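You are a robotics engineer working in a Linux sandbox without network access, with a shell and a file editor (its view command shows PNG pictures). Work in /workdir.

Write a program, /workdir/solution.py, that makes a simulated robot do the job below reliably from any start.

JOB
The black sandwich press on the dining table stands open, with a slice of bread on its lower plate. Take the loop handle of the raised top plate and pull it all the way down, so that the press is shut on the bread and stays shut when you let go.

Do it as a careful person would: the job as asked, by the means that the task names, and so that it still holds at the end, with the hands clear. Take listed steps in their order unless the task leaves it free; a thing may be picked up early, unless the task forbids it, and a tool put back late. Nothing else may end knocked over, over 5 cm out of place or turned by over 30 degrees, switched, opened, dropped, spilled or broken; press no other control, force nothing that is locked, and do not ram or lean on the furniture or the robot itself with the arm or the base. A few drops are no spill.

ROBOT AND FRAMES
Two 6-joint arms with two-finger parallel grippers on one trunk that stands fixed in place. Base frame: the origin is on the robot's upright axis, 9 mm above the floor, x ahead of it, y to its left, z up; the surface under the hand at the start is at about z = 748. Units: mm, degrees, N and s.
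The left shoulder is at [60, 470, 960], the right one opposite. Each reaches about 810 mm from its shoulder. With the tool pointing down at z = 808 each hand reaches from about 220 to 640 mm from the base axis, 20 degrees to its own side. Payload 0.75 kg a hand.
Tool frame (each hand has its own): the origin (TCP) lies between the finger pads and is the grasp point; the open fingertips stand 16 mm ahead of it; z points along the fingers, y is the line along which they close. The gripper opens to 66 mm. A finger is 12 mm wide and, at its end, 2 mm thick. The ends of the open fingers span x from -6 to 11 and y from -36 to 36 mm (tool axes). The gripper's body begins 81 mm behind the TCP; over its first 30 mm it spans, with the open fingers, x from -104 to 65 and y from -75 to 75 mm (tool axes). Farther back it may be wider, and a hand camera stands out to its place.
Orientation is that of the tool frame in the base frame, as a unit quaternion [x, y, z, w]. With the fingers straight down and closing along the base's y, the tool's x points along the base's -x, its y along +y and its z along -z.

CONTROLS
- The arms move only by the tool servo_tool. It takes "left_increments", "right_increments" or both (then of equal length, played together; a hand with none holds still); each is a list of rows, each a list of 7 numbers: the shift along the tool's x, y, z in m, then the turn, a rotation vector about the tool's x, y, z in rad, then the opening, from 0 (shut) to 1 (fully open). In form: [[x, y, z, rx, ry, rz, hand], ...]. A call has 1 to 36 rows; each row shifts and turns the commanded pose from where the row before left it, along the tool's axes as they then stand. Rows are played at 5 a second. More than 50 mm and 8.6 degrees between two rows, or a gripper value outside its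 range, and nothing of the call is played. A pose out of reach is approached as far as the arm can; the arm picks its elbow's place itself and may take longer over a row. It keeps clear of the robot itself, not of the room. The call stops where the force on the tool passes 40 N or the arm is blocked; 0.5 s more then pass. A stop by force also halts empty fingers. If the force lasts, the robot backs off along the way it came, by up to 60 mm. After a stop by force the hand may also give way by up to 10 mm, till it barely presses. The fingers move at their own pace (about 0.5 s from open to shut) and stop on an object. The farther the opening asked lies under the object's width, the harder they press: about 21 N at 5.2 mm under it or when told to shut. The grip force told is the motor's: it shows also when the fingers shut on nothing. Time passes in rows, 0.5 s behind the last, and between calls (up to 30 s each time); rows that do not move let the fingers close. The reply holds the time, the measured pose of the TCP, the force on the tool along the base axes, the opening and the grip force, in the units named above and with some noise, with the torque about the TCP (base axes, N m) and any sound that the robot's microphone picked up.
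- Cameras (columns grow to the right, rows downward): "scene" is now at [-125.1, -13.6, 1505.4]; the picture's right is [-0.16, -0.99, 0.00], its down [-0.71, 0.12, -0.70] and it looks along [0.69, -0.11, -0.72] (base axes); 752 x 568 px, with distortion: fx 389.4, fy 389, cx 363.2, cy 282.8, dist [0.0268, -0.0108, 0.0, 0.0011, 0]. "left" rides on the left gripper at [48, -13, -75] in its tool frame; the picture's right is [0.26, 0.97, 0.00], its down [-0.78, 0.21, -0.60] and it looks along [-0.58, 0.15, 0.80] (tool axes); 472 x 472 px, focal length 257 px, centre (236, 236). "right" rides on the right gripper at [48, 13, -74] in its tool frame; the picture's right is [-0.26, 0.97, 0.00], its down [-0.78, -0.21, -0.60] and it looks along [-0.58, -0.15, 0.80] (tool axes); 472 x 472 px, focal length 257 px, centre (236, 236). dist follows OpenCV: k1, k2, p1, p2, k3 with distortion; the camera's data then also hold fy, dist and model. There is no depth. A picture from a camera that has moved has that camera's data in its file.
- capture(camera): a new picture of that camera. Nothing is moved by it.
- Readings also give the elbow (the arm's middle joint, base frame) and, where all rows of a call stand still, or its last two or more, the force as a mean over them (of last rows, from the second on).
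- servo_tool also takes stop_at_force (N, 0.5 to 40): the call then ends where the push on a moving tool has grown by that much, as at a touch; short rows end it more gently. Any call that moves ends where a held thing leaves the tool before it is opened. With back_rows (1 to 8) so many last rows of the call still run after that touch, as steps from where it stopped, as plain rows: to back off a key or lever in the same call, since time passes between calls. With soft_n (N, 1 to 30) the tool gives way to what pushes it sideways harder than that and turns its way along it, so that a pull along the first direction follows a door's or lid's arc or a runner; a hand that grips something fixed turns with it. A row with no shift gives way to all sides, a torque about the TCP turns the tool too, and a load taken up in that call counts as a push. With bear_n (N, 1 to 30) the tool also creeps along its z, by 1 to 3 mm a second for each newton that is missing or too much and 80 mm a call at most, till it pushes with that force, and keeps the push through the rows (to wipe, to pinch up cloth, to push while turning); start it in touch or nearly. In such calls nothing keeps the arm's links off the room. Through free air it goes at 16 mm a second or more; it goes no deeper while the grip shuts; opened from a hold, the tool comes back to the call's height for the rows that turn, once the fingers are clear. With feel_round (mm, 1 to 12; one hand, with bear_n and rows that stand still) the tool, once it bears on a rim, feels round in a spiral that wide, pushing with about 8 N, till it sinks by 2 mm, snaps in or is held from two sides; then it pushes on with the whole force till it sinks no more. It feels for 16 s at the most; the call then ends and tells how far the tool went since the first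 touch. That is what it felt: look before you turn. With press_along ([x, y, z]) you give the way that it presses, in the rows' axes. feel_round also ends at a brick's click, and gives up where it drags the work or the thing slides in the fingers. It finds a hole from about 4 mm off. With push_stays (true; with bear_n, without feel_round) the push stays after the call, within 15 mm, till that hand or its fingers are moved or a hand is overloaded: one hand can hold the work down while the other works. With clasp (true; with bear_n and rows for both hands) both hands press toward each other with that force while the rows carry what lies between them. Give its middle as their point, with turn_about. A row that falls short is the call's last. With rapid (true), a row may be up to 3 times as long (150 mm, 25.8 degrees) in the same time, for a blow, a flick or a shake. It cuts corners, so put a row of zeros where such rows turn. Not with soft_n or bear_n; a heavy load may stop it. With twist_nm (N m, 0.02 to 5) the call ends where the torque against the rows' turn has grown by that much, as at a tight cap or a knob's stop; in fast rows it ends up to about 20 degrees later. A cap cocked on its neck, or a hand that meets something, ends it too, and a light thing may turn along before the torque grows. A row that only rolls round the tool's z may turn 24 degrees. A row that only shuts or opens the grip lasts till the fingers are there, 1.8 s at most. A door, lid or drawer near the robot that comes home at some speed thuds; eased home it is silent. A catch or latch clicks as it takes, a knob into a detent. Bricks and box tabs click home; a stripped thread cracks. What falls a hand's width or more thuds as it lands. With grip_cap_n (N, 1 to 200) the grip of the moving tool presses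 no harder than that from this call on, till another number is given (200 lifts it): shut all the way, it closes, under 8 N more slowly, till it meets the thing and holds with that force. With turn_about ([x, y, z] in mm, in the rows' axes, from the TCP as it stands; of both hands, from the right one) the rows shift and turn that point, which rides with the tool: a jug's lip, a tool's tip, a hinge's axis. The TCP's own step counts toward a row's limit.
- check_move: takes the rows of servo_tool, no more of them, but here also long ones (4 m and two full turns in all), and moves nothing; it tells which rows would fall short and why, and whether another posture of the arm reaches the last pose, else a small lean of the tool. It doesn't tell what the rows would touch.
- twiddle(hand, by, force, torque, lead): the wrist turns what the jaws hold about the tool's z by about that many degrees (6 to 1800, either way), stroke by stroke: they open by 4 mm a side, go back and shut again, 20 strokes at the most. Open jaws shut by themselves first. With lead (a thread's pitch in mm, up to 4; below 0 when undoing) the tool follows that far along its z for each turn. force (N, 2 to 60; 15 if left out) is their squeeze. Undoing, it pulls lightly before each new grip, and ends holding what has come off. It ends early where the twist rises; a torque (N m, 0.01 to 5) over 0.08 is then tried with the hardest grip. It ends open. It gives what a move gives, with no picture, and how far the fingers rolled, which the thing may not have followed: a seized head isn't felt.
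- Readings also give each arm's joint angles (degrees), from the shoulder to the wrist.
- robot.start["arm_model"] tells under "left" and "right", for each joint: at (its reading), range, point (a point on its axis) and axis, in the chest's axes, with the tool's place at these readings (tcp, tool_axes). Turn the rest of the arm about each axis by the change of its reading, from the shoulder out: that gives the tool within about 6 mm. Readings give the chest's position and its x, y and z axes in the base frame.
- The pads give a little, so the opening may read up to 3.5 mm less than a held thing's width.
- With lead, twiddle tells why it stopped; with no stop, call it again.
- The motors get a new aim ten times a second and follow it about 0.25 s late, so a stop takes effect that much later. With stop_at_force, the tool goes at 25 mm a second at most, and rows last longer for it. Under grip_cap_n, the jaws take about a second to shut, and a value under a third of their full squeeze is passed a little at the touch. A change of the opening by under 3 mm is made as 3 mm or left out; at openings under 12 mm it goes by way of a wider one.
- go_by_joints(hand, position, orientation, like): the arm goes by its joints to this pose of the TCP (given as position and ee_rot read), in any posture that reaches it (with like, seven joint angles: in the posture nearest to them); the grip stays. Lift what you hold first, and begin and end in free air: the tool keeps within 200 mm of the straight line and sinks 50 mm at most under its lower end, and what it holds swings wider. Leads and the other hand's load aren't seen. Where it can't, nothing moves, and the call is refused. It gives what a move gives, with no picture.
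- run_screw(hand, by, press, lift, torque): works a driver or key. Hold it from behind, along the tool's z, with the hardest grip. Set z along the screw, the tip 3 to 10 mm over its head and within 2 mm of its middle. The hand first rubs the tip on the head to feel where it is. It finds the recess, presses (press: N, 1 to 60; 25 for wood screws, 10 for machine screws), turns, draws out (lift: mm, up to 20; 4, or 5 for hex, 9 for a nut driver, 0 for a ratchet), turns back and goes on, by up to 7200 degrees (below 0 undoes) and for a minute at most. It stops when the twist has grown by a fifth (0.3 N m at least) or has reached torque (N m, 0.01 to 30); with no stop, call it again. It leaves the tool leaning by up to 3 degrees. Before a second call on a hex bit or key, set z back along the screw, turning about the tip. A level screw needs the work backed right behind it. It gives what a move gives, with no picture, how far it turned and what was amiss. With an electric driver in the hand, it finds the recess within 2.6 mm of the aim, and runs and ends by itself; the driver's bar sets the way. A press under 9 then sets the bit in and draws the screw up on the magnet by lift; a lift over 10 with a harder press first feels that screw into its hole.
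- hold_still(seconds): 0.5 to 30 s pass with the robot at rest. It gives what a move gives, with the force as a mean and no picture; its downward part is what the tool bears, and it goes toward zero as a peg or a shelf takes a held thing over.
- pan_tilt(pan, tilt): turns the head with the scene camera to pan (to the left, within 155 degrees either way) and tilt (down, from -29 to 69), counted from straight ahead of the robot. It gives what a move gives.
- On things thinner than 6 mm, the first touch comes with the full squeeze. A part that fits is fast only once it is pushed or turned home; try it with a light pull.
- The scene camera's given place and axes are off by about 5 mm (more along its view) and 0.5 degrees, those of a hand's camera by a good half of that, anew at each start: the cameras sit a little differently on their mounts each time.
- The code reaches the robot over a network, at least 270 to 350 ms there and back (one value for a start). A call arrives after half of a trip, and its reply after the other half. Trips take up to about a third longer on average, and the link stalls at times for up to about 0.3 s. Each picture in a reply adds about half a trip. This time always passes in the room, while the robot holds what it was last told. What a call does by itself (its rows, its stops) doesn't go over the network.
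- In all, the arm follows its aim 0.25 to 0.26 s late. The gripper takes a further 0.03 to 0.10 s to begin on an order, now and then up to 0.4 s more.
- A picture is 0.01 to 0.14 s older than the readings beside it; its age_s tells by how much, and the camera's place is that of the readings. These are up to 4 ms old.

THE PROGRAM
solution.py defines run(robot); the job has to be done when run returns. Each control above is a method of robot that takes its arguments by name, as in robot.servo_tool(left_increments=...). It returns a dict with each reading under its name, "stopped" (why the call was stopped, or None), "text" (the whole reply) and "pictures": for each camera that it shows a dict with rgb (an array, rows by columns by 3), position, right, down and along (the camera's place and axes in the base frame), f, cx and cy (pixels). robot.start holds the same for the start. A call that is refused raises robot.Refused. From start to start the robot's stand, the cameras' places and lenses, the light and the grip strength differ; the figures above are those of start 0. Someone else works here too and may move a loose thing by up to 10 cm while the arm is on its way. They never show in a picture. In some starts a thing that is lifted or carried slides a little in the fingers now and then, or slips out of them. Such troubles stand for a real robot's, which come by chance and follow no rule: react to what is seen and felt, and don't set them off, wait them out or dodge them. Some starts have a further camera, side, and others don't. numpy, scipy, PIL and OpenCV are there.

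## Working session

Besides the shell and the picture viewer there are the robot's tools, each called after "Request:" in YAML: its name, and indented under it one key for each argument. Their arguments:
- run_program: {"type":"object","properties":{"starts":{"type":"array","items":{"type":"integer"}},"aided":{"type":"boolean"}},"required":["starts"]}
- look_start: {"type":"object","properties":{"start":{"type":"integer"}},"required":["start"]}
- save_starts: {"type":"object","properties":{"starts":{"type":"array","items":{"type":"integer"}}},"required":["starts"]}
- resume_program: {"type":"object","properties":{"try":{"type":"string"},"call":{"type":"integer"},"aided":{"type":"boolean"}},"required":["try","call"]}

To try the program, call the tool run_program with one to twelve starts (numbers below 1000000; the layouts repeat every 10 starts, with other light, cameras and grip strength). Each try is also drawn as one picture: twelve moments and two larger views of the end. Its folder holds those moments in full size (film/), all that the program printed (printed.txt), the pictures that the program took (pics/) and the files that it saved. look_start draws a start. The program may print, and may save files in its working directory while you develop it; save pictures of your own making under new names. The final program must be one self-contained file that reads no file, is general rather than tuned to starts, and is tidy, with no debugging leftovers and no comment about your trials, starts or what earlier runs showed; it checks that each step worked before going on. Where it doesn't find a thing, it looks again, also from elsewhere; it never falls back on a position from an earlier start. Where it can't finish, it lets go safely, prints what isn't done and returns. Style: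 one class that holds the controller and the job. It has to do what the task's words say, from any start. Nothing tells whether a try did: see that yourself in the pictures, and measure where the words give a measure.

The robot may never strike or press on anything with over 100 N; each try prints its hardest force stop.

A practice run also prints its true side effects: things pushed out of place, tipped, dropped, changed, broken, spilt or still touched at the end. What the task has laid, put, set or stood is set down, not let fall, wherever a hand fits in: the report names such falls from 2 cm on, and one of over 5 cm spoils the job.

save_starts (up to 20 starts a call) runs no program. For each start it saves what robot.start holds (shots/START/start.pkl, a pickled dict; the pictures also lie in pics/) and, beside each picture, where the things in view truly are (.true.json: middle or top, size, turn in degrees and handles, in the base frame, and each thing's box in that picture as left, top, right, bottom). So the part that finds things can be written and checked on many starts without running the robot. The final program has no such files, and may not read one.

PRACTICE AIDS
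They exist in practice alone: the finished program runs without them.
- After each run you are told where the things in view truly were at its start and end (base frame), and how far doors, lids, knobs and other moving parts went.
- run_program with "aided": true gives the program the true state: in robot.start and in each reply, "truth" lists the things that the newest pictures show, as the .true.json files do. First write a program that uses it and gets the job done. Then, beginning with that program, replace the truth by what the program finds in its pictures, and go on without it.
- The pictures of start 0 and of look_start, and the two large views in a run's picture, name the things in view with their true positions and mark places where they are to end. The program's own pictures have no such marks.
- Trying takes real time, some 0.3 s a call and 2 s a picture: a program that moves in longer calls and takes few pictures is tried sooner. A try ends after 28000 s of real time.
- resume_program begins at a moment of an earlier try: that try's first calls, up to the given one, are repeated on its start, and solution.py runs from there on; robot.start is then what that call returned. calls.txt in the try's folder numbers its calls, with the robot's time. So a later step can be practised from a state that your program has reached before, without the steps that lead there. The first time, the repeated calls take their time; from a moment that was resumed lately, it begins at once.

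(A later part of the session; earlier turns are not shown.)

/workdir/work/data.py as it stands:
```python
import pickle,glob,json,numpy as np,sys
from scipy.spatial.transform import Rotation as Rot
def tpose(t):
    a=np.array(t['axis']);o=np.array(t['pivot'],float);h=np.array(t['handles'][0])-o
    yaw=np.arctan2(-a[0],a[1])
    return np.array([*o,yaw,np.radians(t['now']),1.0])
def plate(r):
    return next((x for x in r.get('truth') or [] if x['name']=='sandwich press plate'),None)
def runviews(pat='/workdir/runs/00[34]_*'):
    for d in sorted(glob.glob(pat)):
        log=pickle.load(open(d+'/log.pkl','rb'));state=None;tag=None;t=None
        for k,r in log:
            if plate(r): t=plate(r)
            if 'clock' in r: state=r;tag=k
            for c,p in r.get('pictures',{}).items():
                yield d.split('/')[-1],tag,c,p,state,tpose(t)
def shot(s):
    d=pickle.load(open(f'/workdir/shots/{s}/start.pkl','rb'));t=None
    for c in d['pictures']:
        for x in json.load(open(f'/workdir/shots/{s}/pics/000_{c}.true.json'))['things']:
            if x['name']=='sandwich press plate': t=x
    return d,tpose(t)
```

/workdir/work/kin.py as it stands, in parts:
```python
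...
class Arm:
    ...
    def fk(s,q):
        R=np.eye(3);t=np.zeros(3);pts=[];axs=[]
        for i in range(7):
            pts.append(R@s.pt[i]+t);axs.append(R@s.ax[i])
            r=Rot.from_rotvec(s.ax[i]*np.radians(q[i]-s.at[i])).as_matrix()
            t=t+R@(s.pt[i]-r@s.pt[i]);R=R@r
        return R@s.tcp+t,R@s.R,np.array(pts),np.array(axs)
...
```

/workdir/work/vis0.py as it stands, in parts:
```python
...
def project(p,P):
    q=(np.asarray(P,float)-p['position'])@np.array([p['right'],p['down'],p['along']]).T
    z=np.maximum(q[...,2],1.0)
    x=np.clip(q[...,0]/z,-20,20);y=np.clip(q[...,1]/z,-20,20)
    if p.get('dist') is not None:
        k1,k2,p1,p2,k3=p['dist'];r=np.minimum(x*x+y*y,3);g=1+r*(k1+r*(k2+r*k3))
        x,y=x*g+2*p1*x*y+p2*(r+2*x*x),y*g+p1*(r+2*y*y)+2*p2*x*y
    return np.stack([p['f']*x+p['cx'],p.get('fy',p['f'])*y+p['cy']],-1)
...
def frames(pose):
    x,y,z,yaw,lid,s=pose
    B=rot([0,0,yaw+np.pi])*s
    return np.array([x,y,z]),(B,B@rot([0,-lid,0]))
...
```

View /workdir/work/z.png

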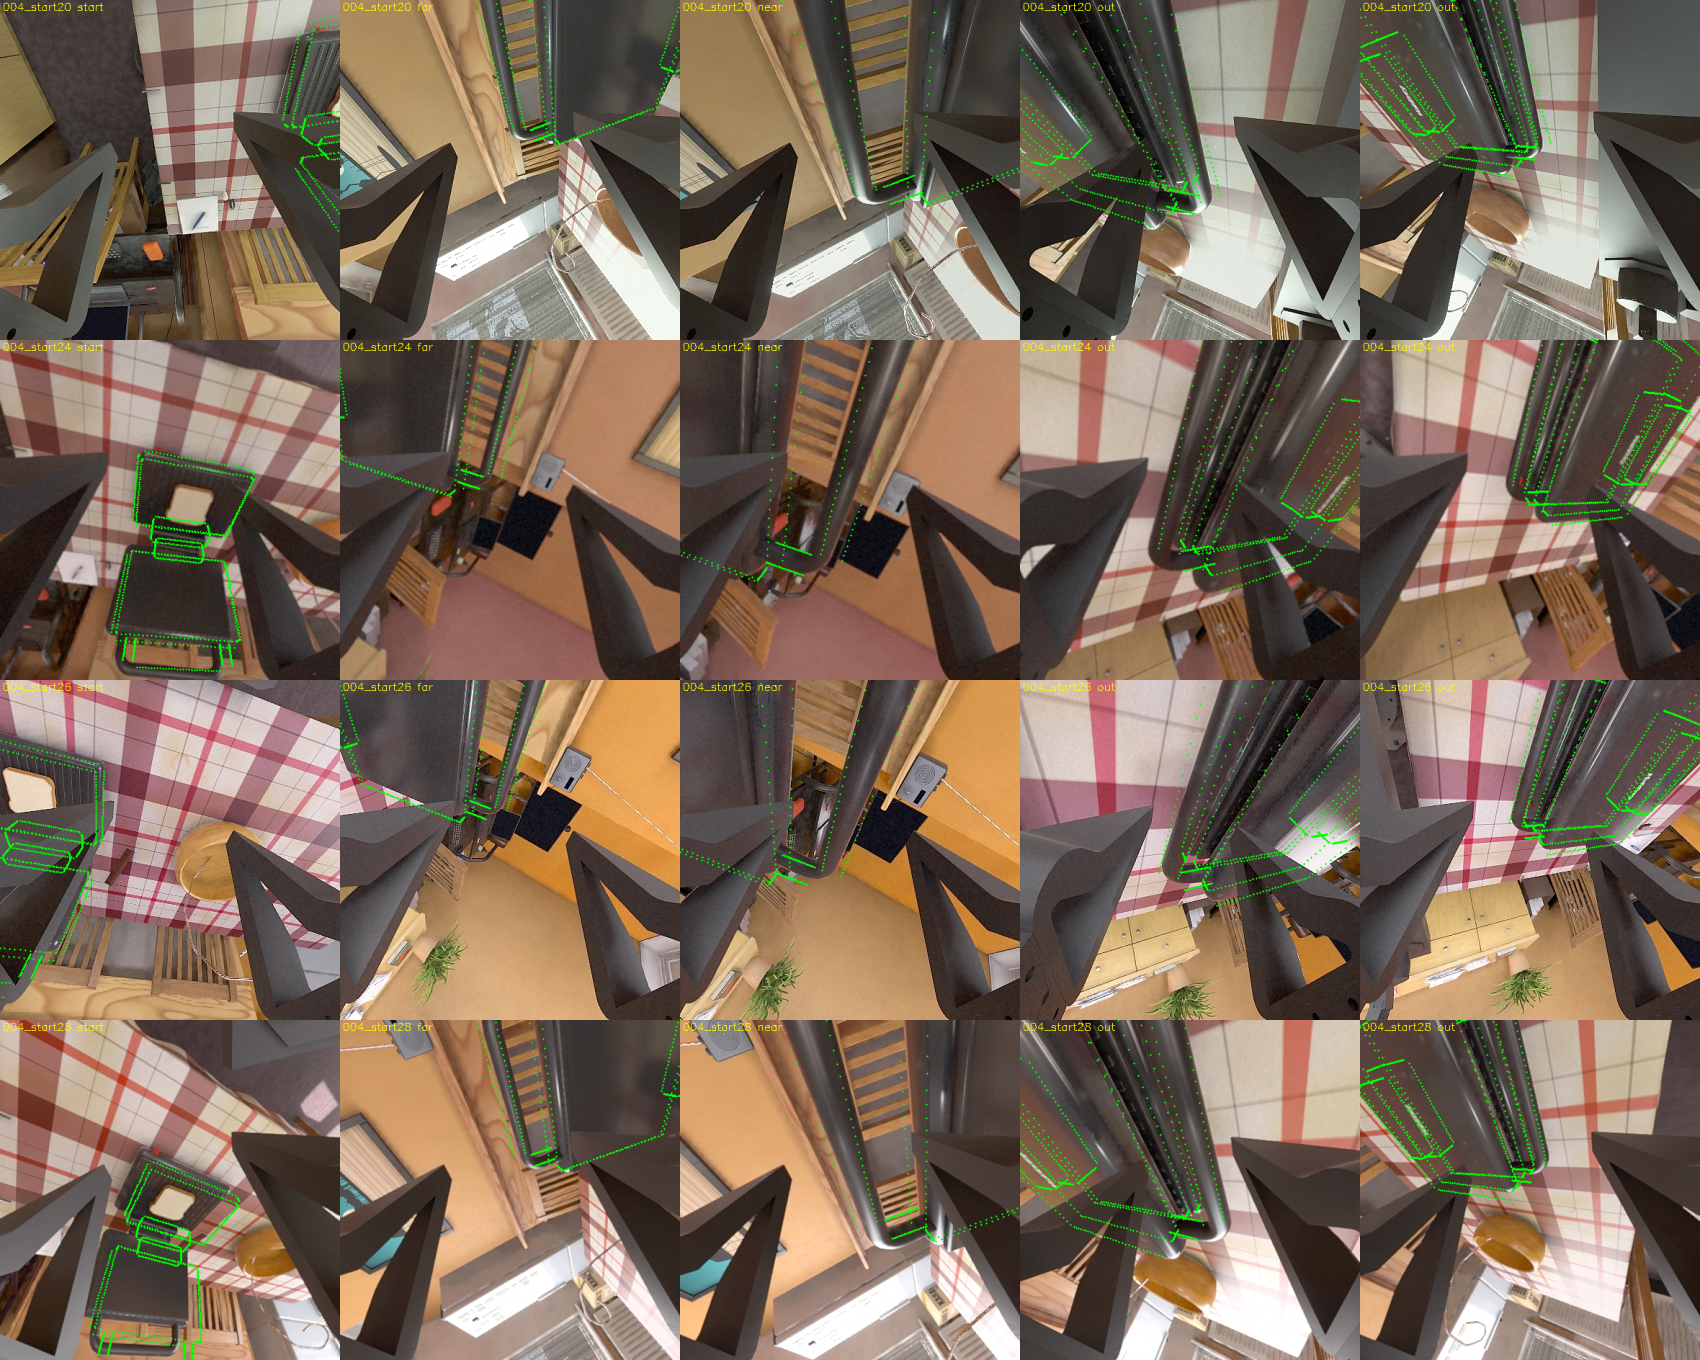

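```bash
cd /workdir; cat > work/ov2.py <<'E'
import sys;sys.path.insert(0,'work')
from vis0 import *;from data import *;from kin import Arm
import itertools
BALL=np.array([v for v in itertools.product((-1,0,1),repeat=3) if any(v)],float);BALL/=np.linalg.norm(BALL,axis=1)[:,None]
def box(lo,hi): return np.array(list(itertools.product(*zip(lo,hi))),float)
def solids(st,state,own):
    out=[]
    for hand in('left','right'):
        A=Arm(st,hand);_,_,pts,_=A.fk(state[hand+'_joint angles'])
        p=np.array(state[hand+'_position']);R=Rot.from_quat(state[hand+'_ee_rot']).as_matrix();g=state[hand+'_opening']/2
        for s in(-1,1):
            f=np.vstack([box((-8,g-1,17),(12,g+4,17)),box((-20,g-1,-60),(26,g+30,-60))])*[1,s,1]
            out.append(p+f@R.T)
        if hand==own: continue
        out.append(p+box((-45,-80,-115),(45,80,-60))@R.T)
        out.append(p+box((-115,-35,-160),(45,35,-85))@R.T)
        ch=[pts[1]-[0,0,110],pts[1],pts[3],pts[5],p-100*R[:,2]]
        for a,b,r in zip(ch,ch[1:],(80,45,55,55)): out.append(np.vstack([a+r*BALL,b+r*BALL]))
    out.append(box((-260,-600,800),(170,600,833)))
    out.append(box((-190,-35,833),(-120,35,1500)))
    return out
ims=[]
for s,c in((8,'scene'),(18,'scene'),(5,'scene'),(10,'scene'),(2,'side'),(14,'scene'),(4,'left'),(5,'right')):
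    d,pose=shot(s);p=d['pictures'][c]
    im=(255*(p['rgb'][:,:,::-1]/255.)**0.6).astype(np.uint8).copy()
    for P in solids(d,d,c):
        P=P[(P-p['position'])@p['along']>10]
        if len(P)>2: cv2.polylines(im,[cv2.convexHull(project(p,P).astype(np.int32))],True,(0,255,0),1)
    ims.append(cv2.resize(im,(600,450)))
ims.append(ims[0]*0)
cv2.imwrite('work/z.png',np.vstack([np.hstack(ims[k:k+3]) for k in range(0,9,3)]))
for s in range(20):
    d,pose=shot(s);p=d['pictures']['scene'];o,F=frames(pose);V=cv2.GaussianBlur(p['rgb'].max(2),(0,0),1.5)
    def at(P):
        uv=project(p,P).round().astype(int);ok=(uv[:,0]>=0)&(uv[:,0]<752)&(uv[:,1]>=0)&(uv[:,1]<568);return V[uv[ok,1],uv[ok,0]]
    G=lambda xs,ys,z:np.array([(x,y,z) for x in xs for y in ys])
    q=lambda v,a:np.percentile(v,a).round().astype(int)
    print(s,'lid',q(at(o+G(range(60,230,10),range(-120,120,10),0)@F[1].T),[10,50,90]),'base',q(at(o+G(range(50,230,10),(-120,-100,100,120),-13)@F[0].T),[10,50,90]),'bread',q(at(o+G(range(110,160,10),range(-30,30,10),0)@F[0].T),[50]),'cloth',q(at(o+G(range(0,300,10),list(range(-300,-200,10))+list(range(200,300,10)),-70)@F[0].T),[10,25,50,90]),'img',q(V,[10,25,50,75,90]))
E
python3 work/ov2.py
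```

```text
0 lid [36 38 46] base [28 36 43] bread [255] cloth [123 148 177 241] img [ 32  49  89 160 228]
1 lid [32 39 53] base [26 39 43] bread [220] cloth [106 121 159 180] img [ 45  60 116 153 184]
2 lid [26 30 45] base [21 31 45] bread [185] cloth [ 90 115 135 180] img [ 38  72 133 175 226]
3 lid [28 38 52] base [24 34 42] bread [232] cloth [105 127 149 202] img [ 40  67 122 175 230]
4 lid [35 39 50] base [29 36 40] bread [255] cloth [ 67  70 101 172] img [ 32  48 103 169 222]
5 lid [39 44 55] base [40 44 49] bread [232] cloth [ 99 138 168 213] img [ 46  67 138 177 204]
6 lid [22 24 32] base [18 23 26] bread [187] cloth [ 83  99 120 166] img [ 21  34  76 134 160]
7 lid [22 38 49] base [20 25 30] bread [227] cloth [ 40  93 130 178] img [ 40  68 113 151 181]
8 lid [30 37 49] base [23 37 63] bread [200] cloth [ 45  71 135 212] img [ 45  70 130 201 231]
9 lid [28 36 48] base [30 33 36] bread [195] cloth [ 62  92 133 166] img [ 29  43  77 132 166]
10 lid [39 44 86] base [27 40 84] bread [44] cloth [ 59 108 175 226] img [ 49  90 146 195 221]
11 lid [28 31 50] base [21 41 53] bread [232] cloth [ 43  85 129 186] img [ 37  67 134 191 235]
12 lid [30 40 49] base [24 40 44] bread [248] cloth [ 98 121 148 186] img [ 41  68 122 176 220]
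13 lid [22 24 27] base [20 25 30] bread [199] cloth [ 90 110 129 164] img [ 24  41  76 159 219]
14 lid [28 38 47] base [26 39 53] bread [46] cloth [ 98 114 141 181] img [ 21  40  98 159 193]
15 lid [31 39 52] base [22 39 45] bread [193] cloth [ 77  97 127 165] img [ 45  67 114 167 212]
16 lid [25 27 29] base [21 27 31] bread [202] cloth [ 92 115 135 188] img [ 20  33  89 154 181]
17 lid [26 42 60] base [25 38 45] bread [230] cloth [ 36  92 140 192] img [ 38  61 124 166 211]
18 lid [23 27 53] base [16 30 55] bread [108] cloth [ 97 110 140 161] img [ 43  62  96 126 151]
19 lid [27 29 45] base [19 28 33] bread [229] cloth [ 92 108 135 179] img [ 23  38  75 143 186]
```

View /workdir/work/z.png

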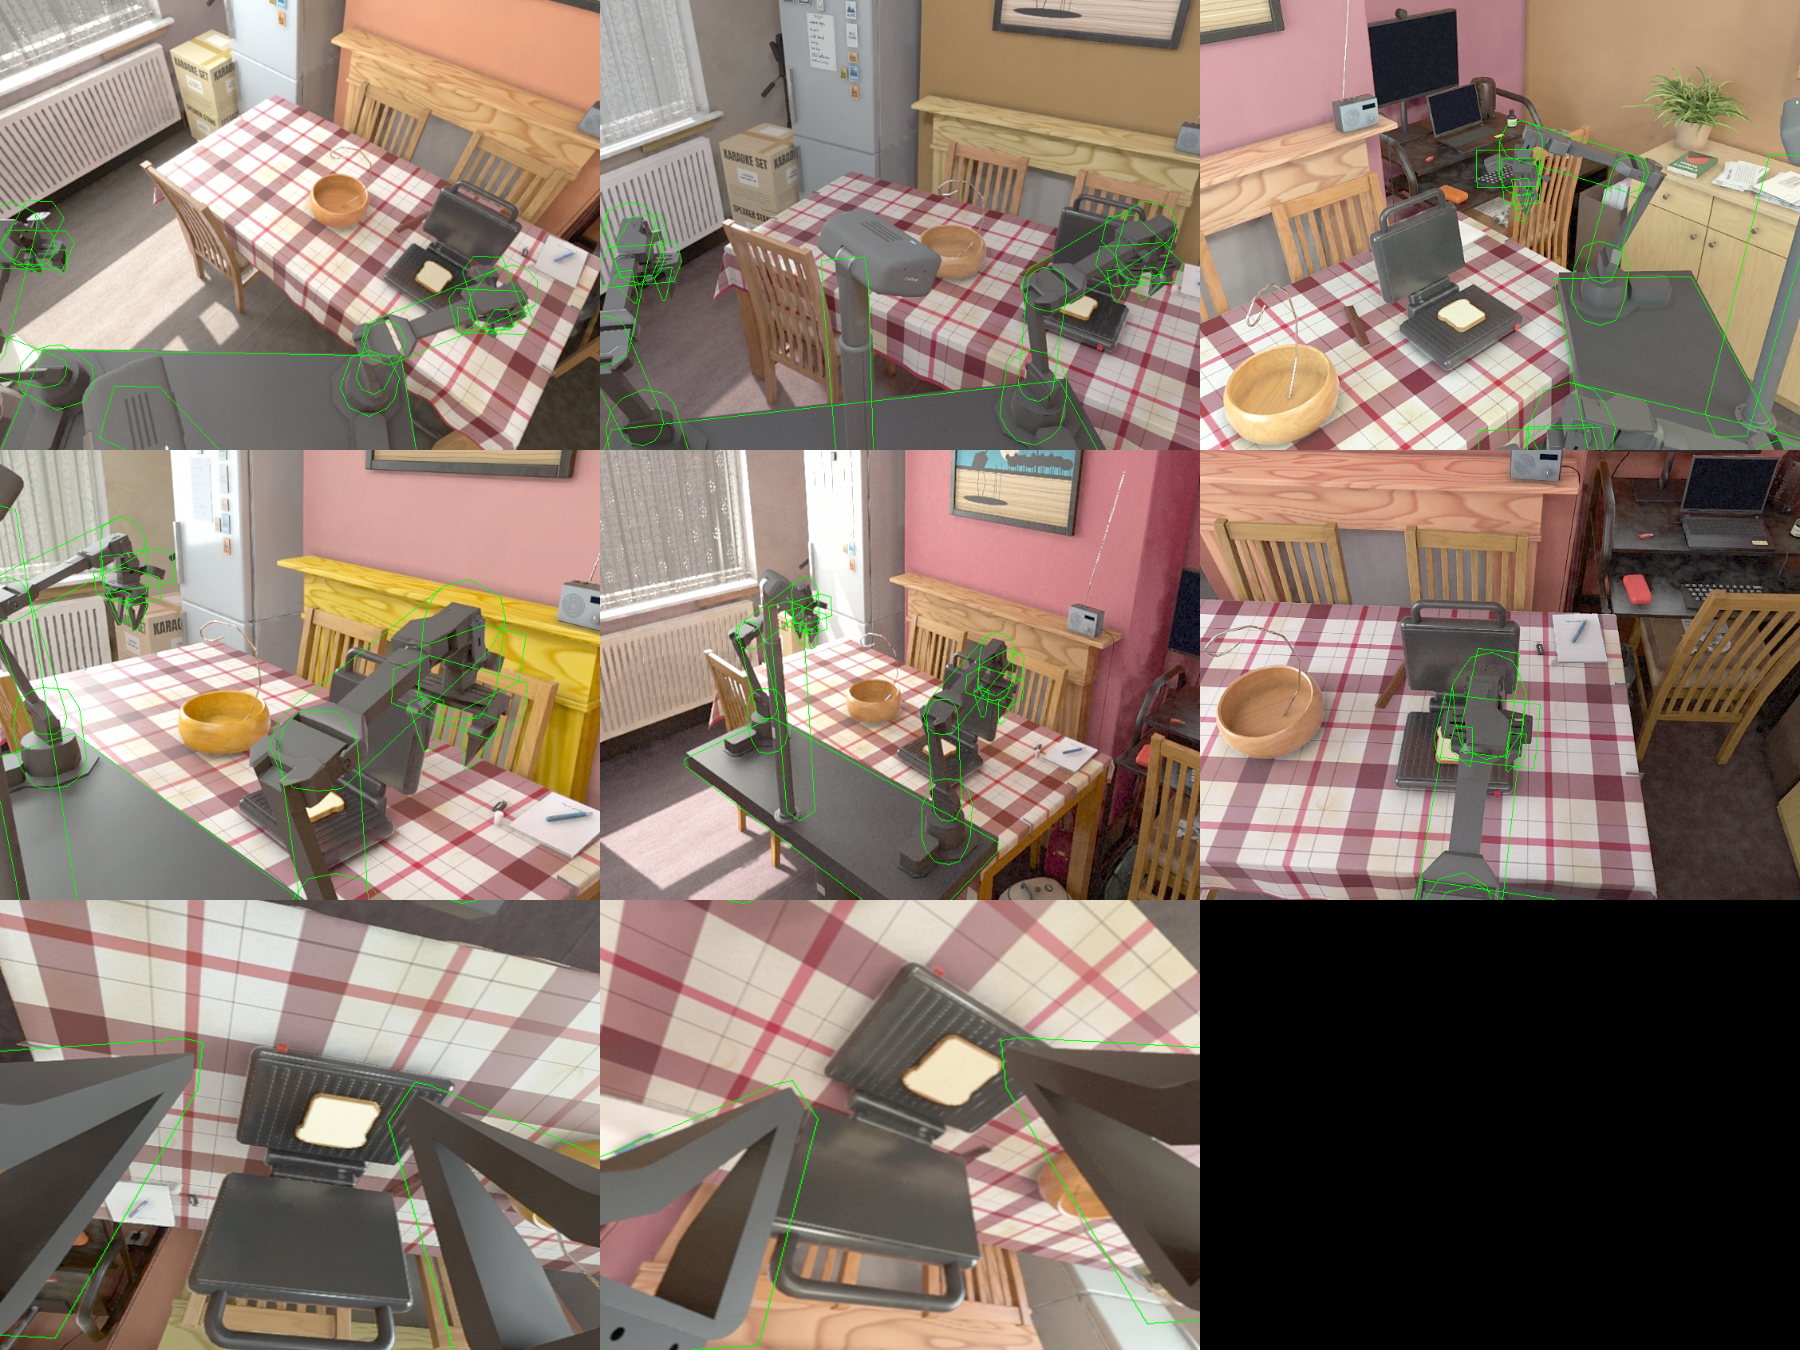

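```bash
cd /workdir; cat > work/vision.py <<'E'
"""Shut an open sandwich press: take its loop handle and pull the top plate down.

The press is found by fitting the outline of a simple solid model to the pictures.
Its pose is [x, y, z of the hinge's middle, yaw, lid angle, size factor] (mm, rad).
The model's axes start at the hinge: x to the front, y along the hinge, z up; the
lid's axes are the same when it is shut.
"""
import itertools

import cv2
import numpy as np
from scipy.ndimage import gaussian_filter1d
from scipy.spatial.transform import Rotation

BASE, LID = 0, 1
BAR = np.array([302.0, 0.0, 14.0])  # middle of the handle's bar, in the lid's axes
PARTS = [  # rounded boxes: (axes, low corner, high corner, edge radius)
    (BASE, (33, -149, -64), (249, 149, -20), 14),  # lower shell
    (BASE, (42, -138, -30), (238, 138, -13), 2),  # lower plate
    (BASE, (-14, -88, -64), (45, 88, -4), 7),  # hinge block
    (LID, (33, -149, 6), (249, 149, 42), 14),  # upper shell
    (LID, (42, -138, 1), (238, 138, 20), 2),  # upper plate
    (LID, (-8, -72, -8), (45, 72, 25), 5),  # hinge arm
    (LID, (292, -95, 4), (312, 95, 24), 10),  # handle bar
    (LID, (235, 95, 4), (292, 115, 24), 10),  # handle legs
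    (LID, (235, -115, 4), (292, -95, 24), 10),
]
HANDLE_BAR = 6  # index in PARTS
HINGE_Z = 748.0 + 71.0  # nominal table height plus the hinge's height over it
ROUGH = np.diag([20, 20, 14, 0.09, 0.14, 0.02]) ** 2  # covariance of a searched pose
UP = np.array([0.0, 0.0, 1.0])


def turn(vector):
    return Rotation.from_rotvec(vector).as_matrix()


def grid(xs, ys, zs):
    return np.array(list(itertools.product(xs, ys, zs)), float)


def corners(low, high):
    return grid(*zip(low, high))


def axes_of(pose):
    """Scaled axes (as columns) of the press's base and of its lid."""
    base = turn(UP * (pose[3] + np.pi)) * pose[5]
    return np.array([base, base @ turn([0, -pose[4], 0])])


def place(pose, frames, points):
    """Model points, each in the axes that frames names, in the robot's base frame."""
    return pose[:3] + np.einsum("nij,nj->ni", axes_of(pose)[frames], points)


def project(picture, points):
    """Pixels and depths of points in the base frame."""
    axes = np.array([picture["right"], picture["down"], picture["along"]])
    local = (points - picture["position"]) @ axes.T
    depth = local[..., 2]
    x, y = (np.clip(local[..., k] / np.maximum(depth, 1), -20, 20) for k in (0, 1))
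    if picture.get("dist") is not None:
        k1, k2, p1, p2, k3 = picture["dist"]
        r = np.minimum(x * x + y * y, 3)
        gain = 1 + r * (k1 + r * (k2 + r * k3))
        x, y = (x * gain + 2 * p1 * x * y + p2 * (r + 2 * x * x),
                y * gain + 2 * p2 * x * y + p1 * (r + 2 * y * y))
    fy = picture.get("fy", picture["f"])
    return np.stack([picture["f"] * x + picture["cx"], fy * y + picture["cy"]], -1), depth


def sample(image, pixels):
    """The image's values at these pixels; 0 outside it."""
    maps = pixels.reshape(len(pixels), -1, 2).astype(np.float32)
    return cv2.remap(image, maps, None, cv2.INTER_LINEAR).reshape(pixels.shape[:-1])


def make_view(picture, solids, hub, doubt):
    """Prepare a picture. solids: convex point sets to blank out (the robot itself).

    The camera's given pose may be off by a turn about hub and a shift: doubt holds
    their usual sizes (rad, mm), and "fix" gets their values once the view is fitted.
    """
    value = picture["rgb"].max(axis=2).astype(np.float32)
    free = np.zeros(value.shape, np.uint8)
    free[2:-2, 2:-2] = 1
    for solid in solids:
        pixels, depth = project(picture, solid)
        if (depth > 10).sum() > 2:
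            cv2.fillConvexPoly(free, cv2.convexHull(pixels[depth > 10].astype(np.int32)), 0)
    white = max(np.percentile(value[free > 0], 90), 60.0) if free.any() else 255.0
    value = cv2.morphologyEx(cv2.GaussianBlur(value, (0, 0), 0.7), cv2.MORPH_OPEN, np.ones((3, 3)))
    light = value / np.float32(white)
    dark = np.tanh(np.log(0.36 / (light + 0.01)) / 0.3).astype(np.float32)
    return dict(picture, light=light, dark=dark, free=free.astype(np.float32), hub=np.array(hub, float),
                doubt=np.repeat(doubt, 3), fix=np.zeros(6))


def as_seen(view, fix, points):
    """Where true points seem to be, going by the camera's given pose."""
    return view["hub"] + (points - view["hub"]) @ turn(fix[:3]).T + fix[3:]


def search(views, centre, spans, yaws, lids, count):
    """The likeliest poses on a grid: dark body, light all round it, light bread."""
    step, rim = 12.0, 32
    xs, ys = (c + step * np.arange(-(s // step) - rim, s // step + rim + 1) for c, s in zip(centre, spans))
    blurred = [cv2.GaussianBlur(v["dark"] * v["free"], (0, 0), 2.0) for v in views]
    layers = {}

    def layer(level):
        if level not in layers:
            points = np.stack(np.meshgrid(xs, ys, centre[2] + step * level, indexing="ij"), -1)[:, :, 0]
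            seen = [project(view, points) for view in views]
            layers[level] = sum(sample(b, px) * (depth > 20) for b, (px, depth) in zip(blurred, seen))
        return layers[level]

    across = (-120, -60, 0, 60, 120)
    groups = [
        (BASE, 0.5, np.vstack([grid((55, 135, 220), (-125, -90, 90, 125), (-14,)), grid((5, 222), (-50, 0, 50), (-14,))])),
        (LID, 0.4, grid((60, 115, 170, 225), across, (10,))),
        (LID, 0.1, grid((BAR[0],), (-80, -40, 0, 40, 80), (BAR[2],))),
        (BASE, -0.35, np.vstack([grid((60, 135, 210), (-185, 185), (-35,)), grid((285,), across, (-40,))])),
        (LID, -0.35, np.vstack([grid((60, 140, 220), (-180, 180), (20,)), grid((335,), across, (14,))])),
        (BASE, -0.3, grid((110, 135, 160), (-25, 0, 25), (0,))),
    ]
    found = []
    for yaw, lid in itertools.product(yaws, lids):
        axes = axes_of([0, 0, 0, yaw, lid, 1])
        score = np.zeros((len(xs) - 2 * rim, len(ys) - 2 * rim), np.float32)
        for frame, weight, points in groups if lid > 0.7 else groups[:-1]:
            for i, j, level in np.rint(points @ axes[frame].T / step).astype(int):
                score += weight / len(points) * layer(level)[rim + i:len(xs) - rim + i, rim + j:len(ys) - rim + j]
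        for i, j in zip(*np.nonzero(score == cv2.dilate(score, np.ones((15, 15))))):
            if score[i, j] > 0.3:
                found.append((score[i, j], [xs[rim + i], ys[rim + j], centre[2], yaw, lid, 1.0]))
    best = []
    for _, pose in sorted(found, key=lambda item: -item[0]):
        if all((np.abs(np.subtract(pose, other))[:5] > [50, 50, 50, 0.3, 0.35]).any() for other in best):
            best.append(np.array(pose))
            if len(best) == count:
                break
    return best


def grazing_edges(part, eye):
    """(middle, direction, half length, normal) of each line where sight grazes a part."""
    _, low, high, radius = part
    middle, core = np.add(low, high) / 2, np.maximum(np.subtract(high, low) / 2 - radius, 0)
    for k, si, sj in itertools.product(range(3), (-1, 1), (-1, 1)):
        i, j = (k + 1) % 3, (k + 2) % 3
        point = middle.copy()
        point[[i, j]] += si * core[i], sj * core[j]
        sight = eye - point
        distance = np.hypot(sight[i], sight[j])
        for sign in (-1, 1) if distance > radius else ():
            angle = np.arctan2(sight[j], sight[i]) + sign * np.arccos(radius / distance)
            normal = np.zeros(3)
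            normal[[i, j]] = np.cos(angle), np.sin(angle)
            if normal[i] * si >= 0 and normal[j] * sj >= 0:
                yield point + radius * normal, np.eye(3)[k], core[k], normal


def outline(view, pose, fix):
    """Evenly spaced points of the model's outline in a view.

    Gives their parts, axes and model coordinates, their pixels and outward normals.
    """
    axes = axes_of(pose)
    eye = view["hub"] + (view["position"] - view["hub"] - fix[3:]) @ turn(fix[:3])
    rows, cones = [], []
    for index, part in enumerate(PARTS):
        edges = list(grazing_edges(part, np.linalg.solve(axes[part[0]], eye - pose[:3])))
        cones.append(np.reshape([axes[part[0]] @ edge[3] for edge in edges], (-1, 3)))
        for middle, direction, half, normal in edges:
            for shift in np.arange(1 - half, half, 1.5):
                rows.append([index, part[0], *(middle + shift * direction), *direction, *normal])
    rows = np.array(rows)
    parts, frames, points = rows[:, 0].astype(int), rows[:, 1].astype(int), rows[:, 2:5]

    def pixels_of(model_points):
        return project(view, as_seen(view, fix, place(pose, frames, model_points)))

    pixels, depth = pixels_of(points)
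    outside = points + rows[:, 8:11] * np.abs(depth[:, None]) * 3 / view["f"]
    along = pixels_of(points + 1.5 * rows[:, 5:8])[0] - pixels
    length = np.linalg.norm(along, axis=1) + 1e-9
    normals = along[:, ::-1] * [1, -1] / length[:, None]
    normals *= np.sign(np.sum(normals * (pixels_of(outside)[0] - pixels), axis=1))[:, None]
    keep = (depth > 15) & (sample(view["free"], pixels) > 0.99)
    rays = place(pose, frames, outside) - eye
    for cone in cones:
        if len(cone):
            keep &= (rays @ cone.T > 0).any(axis=1)
    keep &= np.diff(np.cumsum(length * keep) // 4, prepend=0) > 0
    return parts[keep], frames[keep], points[keep], pixels[keep], normals[keep]


def edge_strength(view, pixels, normals, reach):
    """For each outline point and each offset along its normal: how well dark ends there."""
    offsets = np.arange(-reach - 6, reach + 7)
    line = pixels[:, None] + offsets[:, None] * normals[:, None]
    beside = [line + k * normals[:, None, ::-1] * [1, -1] for k in (-2, 0, 2)]
    light = np.mean([sample(view["light"], row) for row in beside], axis=0)
    dark, free = sample(view["dark"], line), sample(view["free"], line) > 0.99

    def at(values, shift):
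        return values[:, 6 + shift:len(offsets) - 6 + shift]

    rise = (at(light, 1) - at(light, -1)) / (at(light, 3) + at(light, -3) + 0.1)
    inside = 0.5 + (at(dark, -3) + at(dark, -5)) / 4
    strength = np.tanh(np.maximum(rise, 0) / 0.35) * (0.15 + 0.85 * inside)
    return strength * at(free, -3) * at(free, 3)


def settle(strength, slopes, mean, cover, starts, widths):
    """Climb from each start to the change of state that puts the outline on edges."""
    reach = strength.shape[1] // 2
    offsets = np.arange(-reach, reach + 1)
    weight = min(1.0, 40 / len(slopes))
    prior = np.linalg.inv(cover)
    results = []
    for change in starts:
        for width in np.repeat(widths, 3):
            near = strength ** 2 * np.exp(-0.5 * ((offsets - (slopes @ change)[:, None]) / width) ** 2)
            total = near.sum(axis=1)
            trust = weight * total / (total + 0.3) / (0.5 * width + 0.6) ** 2
            targets = near @ offsets / (total + 1e-9)
            information = prior + slopes.T @ (trust[:, None] * slopes)
            change = np.linalg.solve(information, prior @ mean + slopes.T @ (trust * targets))
        gain = 3 * weight * np.sum(total / (total + 0.7)) - 0.5 * (change - mean) @ prior @ (change - mean)
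        results.append((gain, change, information))
    return max(results, key=lambda result: result[0])[1:]


def fit(view, pose, cover):
    """Refine a pose with its covariance, and the camera's error, by one view.

    Gives None if too little of the press is in view. "match" is the share of the
    outline that lies on edges, "bar" the same for the handle's bar alone.
    """
    prior_mean = np.r_[pose, np.zeros(6)]
    prior_cover = np.diag(np.r_[np.zeros(6), view["doubt"] ** 2])
    prior_cover[:6, :6] = cover
    state, random = prior_mean.copy(), np.random.default_rng(0)
    steps = np.diag([0.1, 0.1, 0.1, 1e-3, 1e-3, 1e-3] + [1e-3] * 3 + [0.1] * 3)
    for stage in range(5):
        parts, frames, points, pixels, normals = outline(view, state[:6], state[6:])
        if len(points) < 25:
            return None
        if stage == 4:
            break
        moved = [project(view, as_seen(view, s[6:], place(s[:6], frames, points)))[0] for s in state + steps]
        slopes = np.sum((np.array(moved) - pixels) * normals, axis=2).T / steps.diagonal()
        starts, widths, reach = [np.zeros(12)], [2.5, 1.5], 10
        if stage < 2:
            spread = np.median(np.sqrt(np.sum(slopes @ prior_cover * slopes, axis=1))) / (1 + 2 * stage)
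            reach = int(np.clip(4 * spread, 12, 110))
            widths = np.geomspace(max(spread / 3, 2.5), 1.5, 4)
        strength = edge_strength(view, pixels, normals, reach)
        if stage < 2:
            draws = random.multivariate_normal(np.zeros(12), prior_cover, 3000) * 1.3 / (1 + 2 * stage)
            smooth = gaussian_filter1d(strength, widths[0], axis=1, mode="constant")
            columns = np.clip(np.rint(draws @ slopes.T).astype(int) + reach, 0, 2 * reach)
            scores = smooth[np.arange(len(points)), columns].sum(axis=1)
            starts += list(draws[np.argsort(-scores)[:10]])
        change, information = settle(strength, slopes, prior_mean - state, prior_cover, starts, widths)
        state += change
    hits = edge_strength(view, pixels, normals, 2).max(axis=1) > 0.33
    on_bar = hits[parts == HANDLE_BAR]
    offset = state - prior_mean
    return dict(pose=state[:6], fix=state[6:], cover=np.linalg.inv(information)[:6, :6],
                match=hits.mean(), hits=hits.sum(), bar=on_bar.sum() / max(len(on_bar), 10),
                surprise=np.sqrt(offset @ np.linalg.solve(prior_cover, offset)))
E
cat > work/dev.py <<'E'
import sys;sys.path.insert(0,'/workdir/work')
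import vision as V
from vision import *
from data import *;from kin import Arm
np.set_printoptions(precision=1,suppress=True,linewidth=220)
BALL=grid(*[(-1,0,1)]*3);BALL=BALL[np.abs(BALL).sum(1)>0];BALL/=np.linalg.norm(BALL,axis=1)[:,None]
ST=shot(0)[0]
def solids(state,own,eye):
    out=[]
    for hand in('left','right'):
        A=Arm(ST,hand);_,_,pts,_=A.fk(state[hand+'_joint angles'])
        p=np.array(state[hand+'_position']);R=Rot.from_quat(state[hand+'_ee_rot']).as_matrix();g=state[hand+'_opening']/2
        for s in(-1,1):
            f=np.vstack([corners((-8,g-2,18),(13,g+5,18)),corners((-20,g-2,-60),(28,g+30,-60))])*[1,s,1]
            out.append(p+f@R.T)
        if hand==own: continue
        out.append(p+corners((-45,-80,-115),(45,80,-60))@R.T)
        out.append(p+corners((-115,-35,-160),(45,35,-85))@R.T)
        ch=[pts[1]-[0,0,110],pts[1],pts[3],pts[5],p-100*R[:,2]]
        for a,b,r in zip(ch,ch[1:],(80,45,55,55)): out.append(np.vstack([a+r*BALL,b+r*BALL]))
        out.append(pts[3]+70*BALL)
    out.append(grid(np.linspace(-270,170,12),np.linspace(-620,620,25),(833,)))
    if np.linalg.norm(eye-[-160,0,1500])>200:
        out.append(corners((-225,-35,833),(-155,35,1500)));out.append(np.array([-160,0,1510])+110*BALL)
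    return out
def view(c,p,state):
    hand=c in('left','right')
    return make_view(p,solids(state,c,p['position']),state[c+'_position'] if hand else p['position'],(0.05,5) if hand else (0.007,4))
def draw(v,pose,fix,txt='',size=None):
    im=(255*(v['rgb'][:,:,::-1]/255.)**0.65).astype(np.uint8).copy()
    pa,fr,pt,px,n=outline(v,pose,fix)
    if len(px):
        h=edge_strength(v,px,n,2).max(1)>0.33
        for u,k in zip(px,h): cv2.circle(im,(int(u[0]*8),int(u[1]*8)),7,(0,255,0) if k else (0,0,255),-1,cv2.LINE_AA,3)
    if size: im=cv2.resize(im,size,interpolation=cv2.INTER_AREA)
    cv2.putText(im,txt,(3,14),0,0.45,(0,255,255),1)
    return im
def sheet(ims,n,f='/workdir/work/z.png'):
    ims=list(ims)
    while len(ims)%n: ims.append(ims[0]*0)
    cv2.imwrite(f,np.vstack([np.hstack(ims[k:k+n]) for k in range(0,len(ims),n)]))
def perr(a,b): return (a-b)*[1,1,1,57.3,57.3,100]
def bar(pose): return place(pose,[1],V.BAR[None])[0]
E
cat > work/t1.py <<'E'
from dev import *
import time
for s in range(20):
    d,tp=shot(s);t=time.time()
    vs=[view(c,d['pictures'][c],d) for c in('scene','side') if c in d['pictures']]
    cs=search(vs,(620,0,HINGE_Z),(330,1200),np.radians(np.arange(-80,81,8)),np.radians([100,82,64]),4);t1=time.time()
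    print(s,len(vs),'search %.1f'%(t1-t))
    for c in cs[:2]:
        pose,cov=c,ROUGH;txt=''
        for v in vs:
            r=fit(v,pose,cov)
            if r: txt+=' m%.2f n%d s%.1f'%(r['match'],r['hits'],r['surprise']);pose,cov=r['pose'],r['cover']
        print('    ',perr(c,tp),'->',perr(pose,tp),txt)
E
cd work; time python3 t1.py
```

```text
0 1 search 0.1
     [ -5.    6.    0.    5.1 -18.    0. ] -> [ 8.6  1.   2.7  0.1 -0.7 -0.6]  m0.79 n193 s2.5
     [-17.  -30.    0.  -18.9 -36.    0. ] -> [  7.2  -6.5   2.4  -0.7 -21.7  -1.2]  m0.63 n153 s4.4
1 2 search 0.1
     [-4.  -7.   0.  -3.4  0.   0. ] -> [ 0.2 -2.  -7.3 -0.5 -1.3  0.2]  m0.74 n244 s0.7 m0.86 n152 s1.3
     [ -4.   -7.    0.   -3.4 -36.    0. ] -> [ -1.5  -4.1  -1.9  -0.9 -26.   -0.3]  m0.61 n150 s1.2 m0.49 n66 s1.2
2 2 search 0.1
     [-17.    4.   -1.   -2.3   0.    0. ] -> [-8.6  4.6  0.2  0.6  0.6 -0.1]  m0.85 n218 s0.7 m0.80 n61 s0.8
     [-29.  -44.   -1.  -18.3 -36.    0. ] -> [-19.5 -12.7   9.5  -0.4  -2.4  -0.5]  m0.87 n223 s5.8 m0.81 n62 s1.0
3 2 search 0.1
     [-7.   0.  -9.   2.3  0.   0. ] -> [  6.5   3.6 -10.6   0.7  -0.9  -0.5]  m0.85 n285 s0.9 m0.90 n149 s1.1
     [  5.    0.   -9.    2.3 -36.    0. ] -> [  9.3   2.7 -11.3  -0.2 -25.1  -0.5]  m0.64 n160 s1.1 m0.60 n74 s1.5
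4 2 search 0.1
     [  5.    8.  -14.   -4.6   0.    0. ] -> [ -1.1  -1.9 -11.5  -0.6   2.7   0.1]  m0.81 n160 s1.0 m0.90 n204 s0.8
     [  5.    8.  -14.   -4.6 -36.    0. ] -> [  3.4  -2.3 -14.2  -0.9 -18.2   1.5]  m0.63 n118 s2.5 m0.66 n142 s1.9
5 2 search 0.1
     [-11.   -1.   -8.   -0.2   0.    0. ] -> [-6.4 -7.9 -3.9 -0.3  1.7  0.9]  m0.58 n141 s1.0 m0.53 n92 s1.3
     [  1.  -13.   -8.   -0.2 -36.    0. ] -> [ -0.1 -14.7  -8.4   2.6  -7.9   0.4]  m0.58 n135 s3.7 m0.47 n79 s0.7
6 2 search 0.1
     [ 4.  -1.  -1.  -1.7  0.   0. ] -> [8.  3.9 0.3 0.1 1.9 0.4]  m0.88 n288 s0.8 m0.92 n151 s1.2
     [  4.   23.   -1.    6.3 -36.    0. ] -> [ 13.7  14.9  -7.8   2.4 -18.6   0.7]  m0.66 n203 s2.3 m0.64 n97 s2.1
7 1 search 0.1
     [ 1.  -2.  -4.  -1.7  0.3  0. ] -> [-1.  -0.4 -0.7 -0.5  2.9  0.5]  m0.84 n261 s0.7
     [-11.   58.   -4.   22.3   0.3   0. ] -> [-10.1  59.   -0.3  17.4   0.8   0.3]  m0.30 n98 s1.0
8 2 search 0.1
     [ 20.   -2.  -18.    0.5   0.    0. ] -> [ 14.1   0.7 -12.6  -0.2   1.    0.8]  m0.90 n141 s0.7 m0.93 n135 s1.0
     [ 20.  -14.  -18.    0.5 -36.    0. ] -> [ 15.2 -11.8 -22.3  -1.3 -11.9  -0.2]  m0.68 n98 s3.0 m0.54 n75 s0.8
9 2 search 0.1
     [-6.  -9.  -1.  -5.8  0.   0. ] -> [-6.9 -2.5  3.6 -0.2 -1.3 -0.3]  m0.77 n197 s1.3 m0.61 n196 s1.7
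     [  6.   15.   -1.    2.2 -36.    0. ] -> [  1.9   1.9  -5.5   2.3 -10.5  -1.4]  m0.65 n157 s3.5 m0.43 n136 s1.4
10 1 search 0.1
     [-41.   -6.    0.    5.1   0.    0. ] -> [-23.2 -14.5   1.5  -0.   -6.5  -0.8]  m0.59 n60 s1.9
     [-41.  -66.    0.  -18.9   0.    0. ] -> [-42.4 -50.7  -3.  -16.4  -3.1  -1.6]  m0.30 n27 s1.3
11 2 search 0.1
     [ -4.  -19.    0.   -3.4   0.    0. ] -> [ -2.3 -16.4   8.5   0.7  -0.1   0.2]  m0.88 n245 s1.0 m0.83 n115 s0.7
     [ -4.  -43.    0.  -11.4 -36.    0. ] -> [  0.7 -31.4   5.1  -2.9 -18.7   0.7]  m0.50 n129 s2.9 m0.55 n76 s1.0
12 2 search 0.1
     [ 7.   4.  -1.  -2.3  0.   0. ] -> [11.4  5.8 -7.8 -0.5 -0.9  0.6]  m0.85 n257 s0.4 m0.91 n164 s1.7
     [  7.   16.   -1.    5.7 -36.    0. ] -> [  9.6   7.2  -3.1  -0.7 -27.2   0.3]  m0.66 n152 s1.7 m0.63 n86 s0.9
13 1 search 0.1
     [ -7.    0.   -9.    2.3 -18.    0. ] -> [ 0.9  1.2 -3.2 -0.4 -1.6  0.3]  m0.97 n236 s2.2
     [-7.  48.  -9.  26.3  0.   0. ] -> [-0.6  7.5 -3.6  0.4 -0.4  0.1]  m0.99 n238 s5.5
14 2 search 0.1
     [  5.   -4.  -14.   -4.6   0.    0. ] -> [  4.5   3.1 -13.7  -0.1  -0.6   0.6]  m0.80 n136 s1.1 m0.84 n244 s2.3
     [ 17.   -4.  -14.   -4.6 -36.    0. ] -> [ 11.5  -3.4 -16.8  -0.5 -18.7   0.6]  m0.70 n84 s2.6 m0.56 n159 s2.8
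15 2 search 0.1
     [-23.   -1.   -8.   -8.2 -18.    0. ] -> [ -6.7 -10.5  -9.1  -2.2  -8.1  -2.3]  m0.74 n119 s2.1 m0.33 n87 s1.4
     [  1.   35.   -8.   15.8 -36.    0. ] -> [  5.3   7.6  -7.3   0.3 -30.7  -0.3]  m0.63 n95 s3.7 m0.39 n99 s1.2
16 2 search 0.1
     [-8.  -1.  -1.  -1.7  0.   0. ] -> [ 1.1 -7.9 -0.8 -0.5  3.6  0.5]  m0.82 n258 s0.8 m0.90 n148 s1.1
     [ -8.   -1.   -1.   -1.7 -36.    0. ] -> [ 13.6  -2.4  -0.5   0.8 -24.1  -1.2]  m0.57 n165 s2.0 m0.47 n72 s1.4
17 1 search 0.1
     [25.  10.  -4.  -1.7  0.3  0. ] -> [12.5  8.8  2.3  0.4  0.9  2. ]  m0.89 n232 s1.3
     [-11.   58.   -4.   22.3  18.3   0. ] -> [ 3.9 19.8  1.5  1.2  2.7  1. ]  m0.87 n226 s5.1
18 2 search 0.1
     [  8.  -14.  -18.    0.5   0.    0. ] -> [ 9.9 -4.8 -9.2 -0.8  0.6  1.3]  m0.74 n85 s1.1 m0.77 n151 s1.8
     [ 44.   22.  -18.   24.5   0.    0. ] -> [ 40.2  -4.2 -29.2  22.   18.   -1.7]  m0.30 n38 s1.2 m0.36 n76 s3.6
19 2 search 0.1
     [-6.   3.  -1.   2.2  0.   0. ] -> [-5.   1.7  4.4 -0.3  3.  -0.6]  m0.70 n261 s0.8 m0.68 n103 s0.9
     [  6.   15.   -1.    2.2 -36.    0. ] -> [ 14.3   5.   -5.9   0.8 -23.2  -0.1]  m0.47 n159 s1.8 m0.61 n67 s1.1
real	0m9.609s
user	0m17.499s
sys	0m0.199s
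```

```bash
cd /workdir/work; cat > calib.py <<'E'
from dev import *
import vis0,pickle
from scipy.optimize import least_squares
D=dict(vis0.DIM);names=list(D)
items=[]
for s in range(20):
    d,tp=shot(s)
    for c,p in d['pictures'].items(): items.append((f'{s} {c}',c,p,d,tp))
for run,tag,c,p,st,tp in runviews():
    if tag in('start','far','mid','near','nearer','out'): items.append((f'{run} {tag} {c}',c,p,st,tp))
TIGHT=np.diag([0.6,0.6,0.6,0.004,0.002,1e-5])**2
views=[(n,view(c,p,st),tp) for n,c,p,st,tp in items]
for v in views: v[1]['rgb']=None
del items
print(len(views))
def planes(D,pose,eye):
    segs,_=vis0.outline(vis0.parts(D),pose,eye);o,F=vis0.frames(pose)
    return {s[6][:4]+(s[6][4],):(F[s[1]]@s[5],s) for s in segs}
for it in range(4):
    V.PARTS[:]=vis0.parts(D)
    H=np.zeros((len(names),)*2);g=np.zeros(len(names));ms=[];allr=[]
    for n,v,tp in views:
        r=fit(v,tp,TIGHT)
        if not r or r['match']<0.5 or r['hits']<60: continue
        ms.append(r['match'])
        pose,fix=r['pose'],r['fix']
        pa,fr,pt,px,nr=outline(v,pose,fix)
        R=6;E=edge_strength(v,px,nr,R);offs=np.arange(-R,R+1)
        k=(E*np.exp(-0.5*(offs/5)**2)).argmax(1);w=E**4*(np.abs(offs-offs[k][:,None])<=2);off=w@offs/(w.sum(1)+1e-9)
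        ok=E[np.arange(len(k)),k]>0.35
        # model point as function of dims: move along its normal with the part's faces
        eye=v['hub']+(v['position']-v['hub']-fix[3:])@turn(fix[:3]);ax=axes_of(pose)
        def surf(P):
            lo=np.array([p[1] for p in P],float)[pa];hi=np.array([p[2] for p in P],float)[pa];rr=np.array([p[3] for p in P],float)[pa]
            q=np.abs(pt-(lo+hi)/2)-((hi-lo)/2-rr[:,None]);return np.linalg.norm(np.maximum(q,0),axis=1)+np.minimum(q.max(1),0)-rr
        depth=project(v,as_seen(v,fix,place(pose,fr,pt)))[1]
        lo=np.array([p[1] for p in V.PARTS],float)[pa];hi=np.array([p[2] for p in V.PARTS],float)[pa];rr=np.array([p[3] for p in V.PARTS],float)[pa]
        n3=pt-np.clip(pt,lo+rr[:,None]-1e-9,hi-rr[:,None]+1e-9);n3/=np.linalg.norm(n3,axis=1)[:,None]
        pxmm=np.sum((project(v,as_seen(v,fix,place(pose,fr,pt+0.1*n3)))[0]-px)*nr,1)/0.1
        Jd=np.array([-(surf(vis0.parts({**D,k:D[k]+0.1}))-surf(V.PARTS))/0.1*pxmm for k in names]).T
        st=np.r_[pose,fix];steps=np.diag([0.1,0.1,0.1,1e-3,1e-3,1e-3]+[1e-3]*3+[0.1]*3)
        Js=np.sum((np.array([project(v,as_seen(v,s[6:],place(s[:6],fr,pt)))[0] for s in st+steps])-px)*nr,2).T/steps.diagonal()
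        W=ok/(1+(off/1.5)**2)*0.15/(1+(0.3*pxmm)**2)
        pc=np.diag(np.r_[np.zeros(6),v['doubt']**2]);pc[:6,:6]=TIGHT;Pi=np.linalg.inv(pc)
        A=Js.T@(W[:,None]*Js)+Pi;Bm=Js.T@(W[:,None]*Jd);bs=Js.T@(W*off)+Pi@(np.r_[tp,np.zeros(6)]-st)
        H+=Jd.T@(W[:,None]*Jd)-Bm.T@np.linalg.solve(A,Bm);g+=Jd.T@(W*off)-Bm.T@np.linalg.solve(A,bs);allr+=list(off[ok])
    H+=np.eye(len(names))*0.5
    dd=np.linalg.solve(H,g)
    for k,x in zip(names,dd):
        if k not in('hc',): D[k]=D[k]+float(np.clip(x,-3,3))
    print(it,len(ms),np.mean(ms).round(3),np.std(allr).round(2),np.median(np.abs(allr)).round(2),{k:round(x,1) for k,x in D.items()})
print(dict(zip(names,np.sqrt(np.diag(np.linalg.inv(H))).round(1).tolist())))
pickle.dump(D,open('dims.pkl','wb'))
E
time python3 calib.py
```

```text
194
0 135 0.789 1.6 0.6 {'bx0': 30.0, 'bx1': 248.1, 'bw': 146.1, 'bz0': -65.9, 'bz1': -17.0, 'br': 12.2, 'px0': 39.0, 'px1': 238.0, 'pw': 140.2, 'pz': -15.2, 'kx0': -13.0, 'kw': 87.7, 'kz': -2.4, 'lx0': 30.0, 'lx1': 248.5, 'lw': 146.9, 'lz0': 3.0, 'lz1': 42.6, 'lr': 12.1, 'qx0': 39.0, 'qx1': 238.0, 'qw': 140.5, 'qz': -0.8, 'aw': 71.1, 'az0': -7.8, 'az1': 23.7, 'hx': 303.3, 'hz': 13.0, 'hw': 104.8, 'hr': 10.3, 'hc': 20}
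1 136 0.829 1.21 0.43 {'bx0': 27.9, 'bx1': 248.0, 'bw': 145.0, 'bz0': -66.4, 'bz1': -15.8, 'br': 10.8, 'px0': 36.0, 'px1': 237.3, 'pw': 142.5, 'pz': -17.7, 'kx0': -11.9, 'kw': 87.4, 'kz': -1.0, 'lx0': 28.8, 'lx1': 248.3, 'lw': 145.9, 'lz0': 0.0, 'lz1': 43.0, 'lr': 11.0, 'qx0': 36.0, 'qx1': 237.7, 'qw': 142.2, 'qz': -0.1, 'aw': 70.8, 'az0': -8.1, 'az1': 23.9, 'hx': 303.6, 'hz': 13.0, 'hw': 104.6, 'hr': 10.4, 'hc': 20}
2 136 0.832 1.11 0.38 {'bx0': 27.7, 'bx1': 248.2, 'bw': 144.7, 'bz0': -66.1, 'bz1': -15.6, 'br': 9.6, 'px0': 33.0, 'px1': 236.8, 'pw': 144.5, 'pz': -20.0, 'kx0': -11.2, 'kw': 87.3, 'kz': -0.2, 'lx0': 29.2, 'lx1': 248.2, 'lw': 145.5, 'lz0': -1.4, 'lz1': 43.0, 'lr': 10.7, 'qx0': 33.0, 'qx1': 236.8, 'qw': 143.7, 'qz': 1.1, 'aw': 70.7, 'az0': -8.1, 'az1': 23.7, 'hx': 303.7, 'hz': 12.8, 'hw': 104.5, 'hr': 10.4, 'hc': 20}
3 136 0.83 1.05 0.36 {'bx0': 27.9, 'bx1': 248.2, 'bw': 144.5, 'bz0': -65.8, 'bz1': -15.8, 'br': 8.8, 'px0': 30.0, 'px1': 236.2, 'pw': 145.9, 'pz': -21.8, 'kx0': -10.6, 'kw': 87.3, 'kz': 0.3, 'lx0': 29.4, 'lx1': 248.2, 'lw': 145.3, 'lz0': -2.1, 'lz1': 43.0, 'lr': 10.8, 'qx0': 31.1, 'qx1': 236.0, 'qw': 144.5, 'qz': 1.9, 'aw': 70.7, 'az0': -8.2, 'az1': 23.6, 'hx': 303.6, 'hz': 12.7, 'hw': 104.5, 'hr': 10.4, 'hc': 20}
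{'bx0': 0.6, 'bx1': 0.6, 'bw': 0.3, 'bz0': 0.7, 'bz1': 0.7, 'br': 1.0, 'px0': 0.6, 'px1': 1.2, 'pw': 0.2, 'pz': 0.6, 'kx0': 0.8, 'kw': 0.4, 'kz': 0.8, 'lx0': 0.5, 'lx1': 0.4, 'lw': 0.2, 'lz0': 0.6, 'lz1': 0.6, 'lr': 0.9, 'qx0': 0.5, 'qx1': 1.2, 'qw': 0.2, 'qz': 0.5, 'aw': 0.5, 'az0': 1.0, 'az1': 0.6, 'hx': 0.3, 'hz': 0.5, 'hw': 0.2, 'hr': 0.0, 'hc': 1.4}
real	1m31.750s
user	2m55.062s
sys	0m1.018s
```

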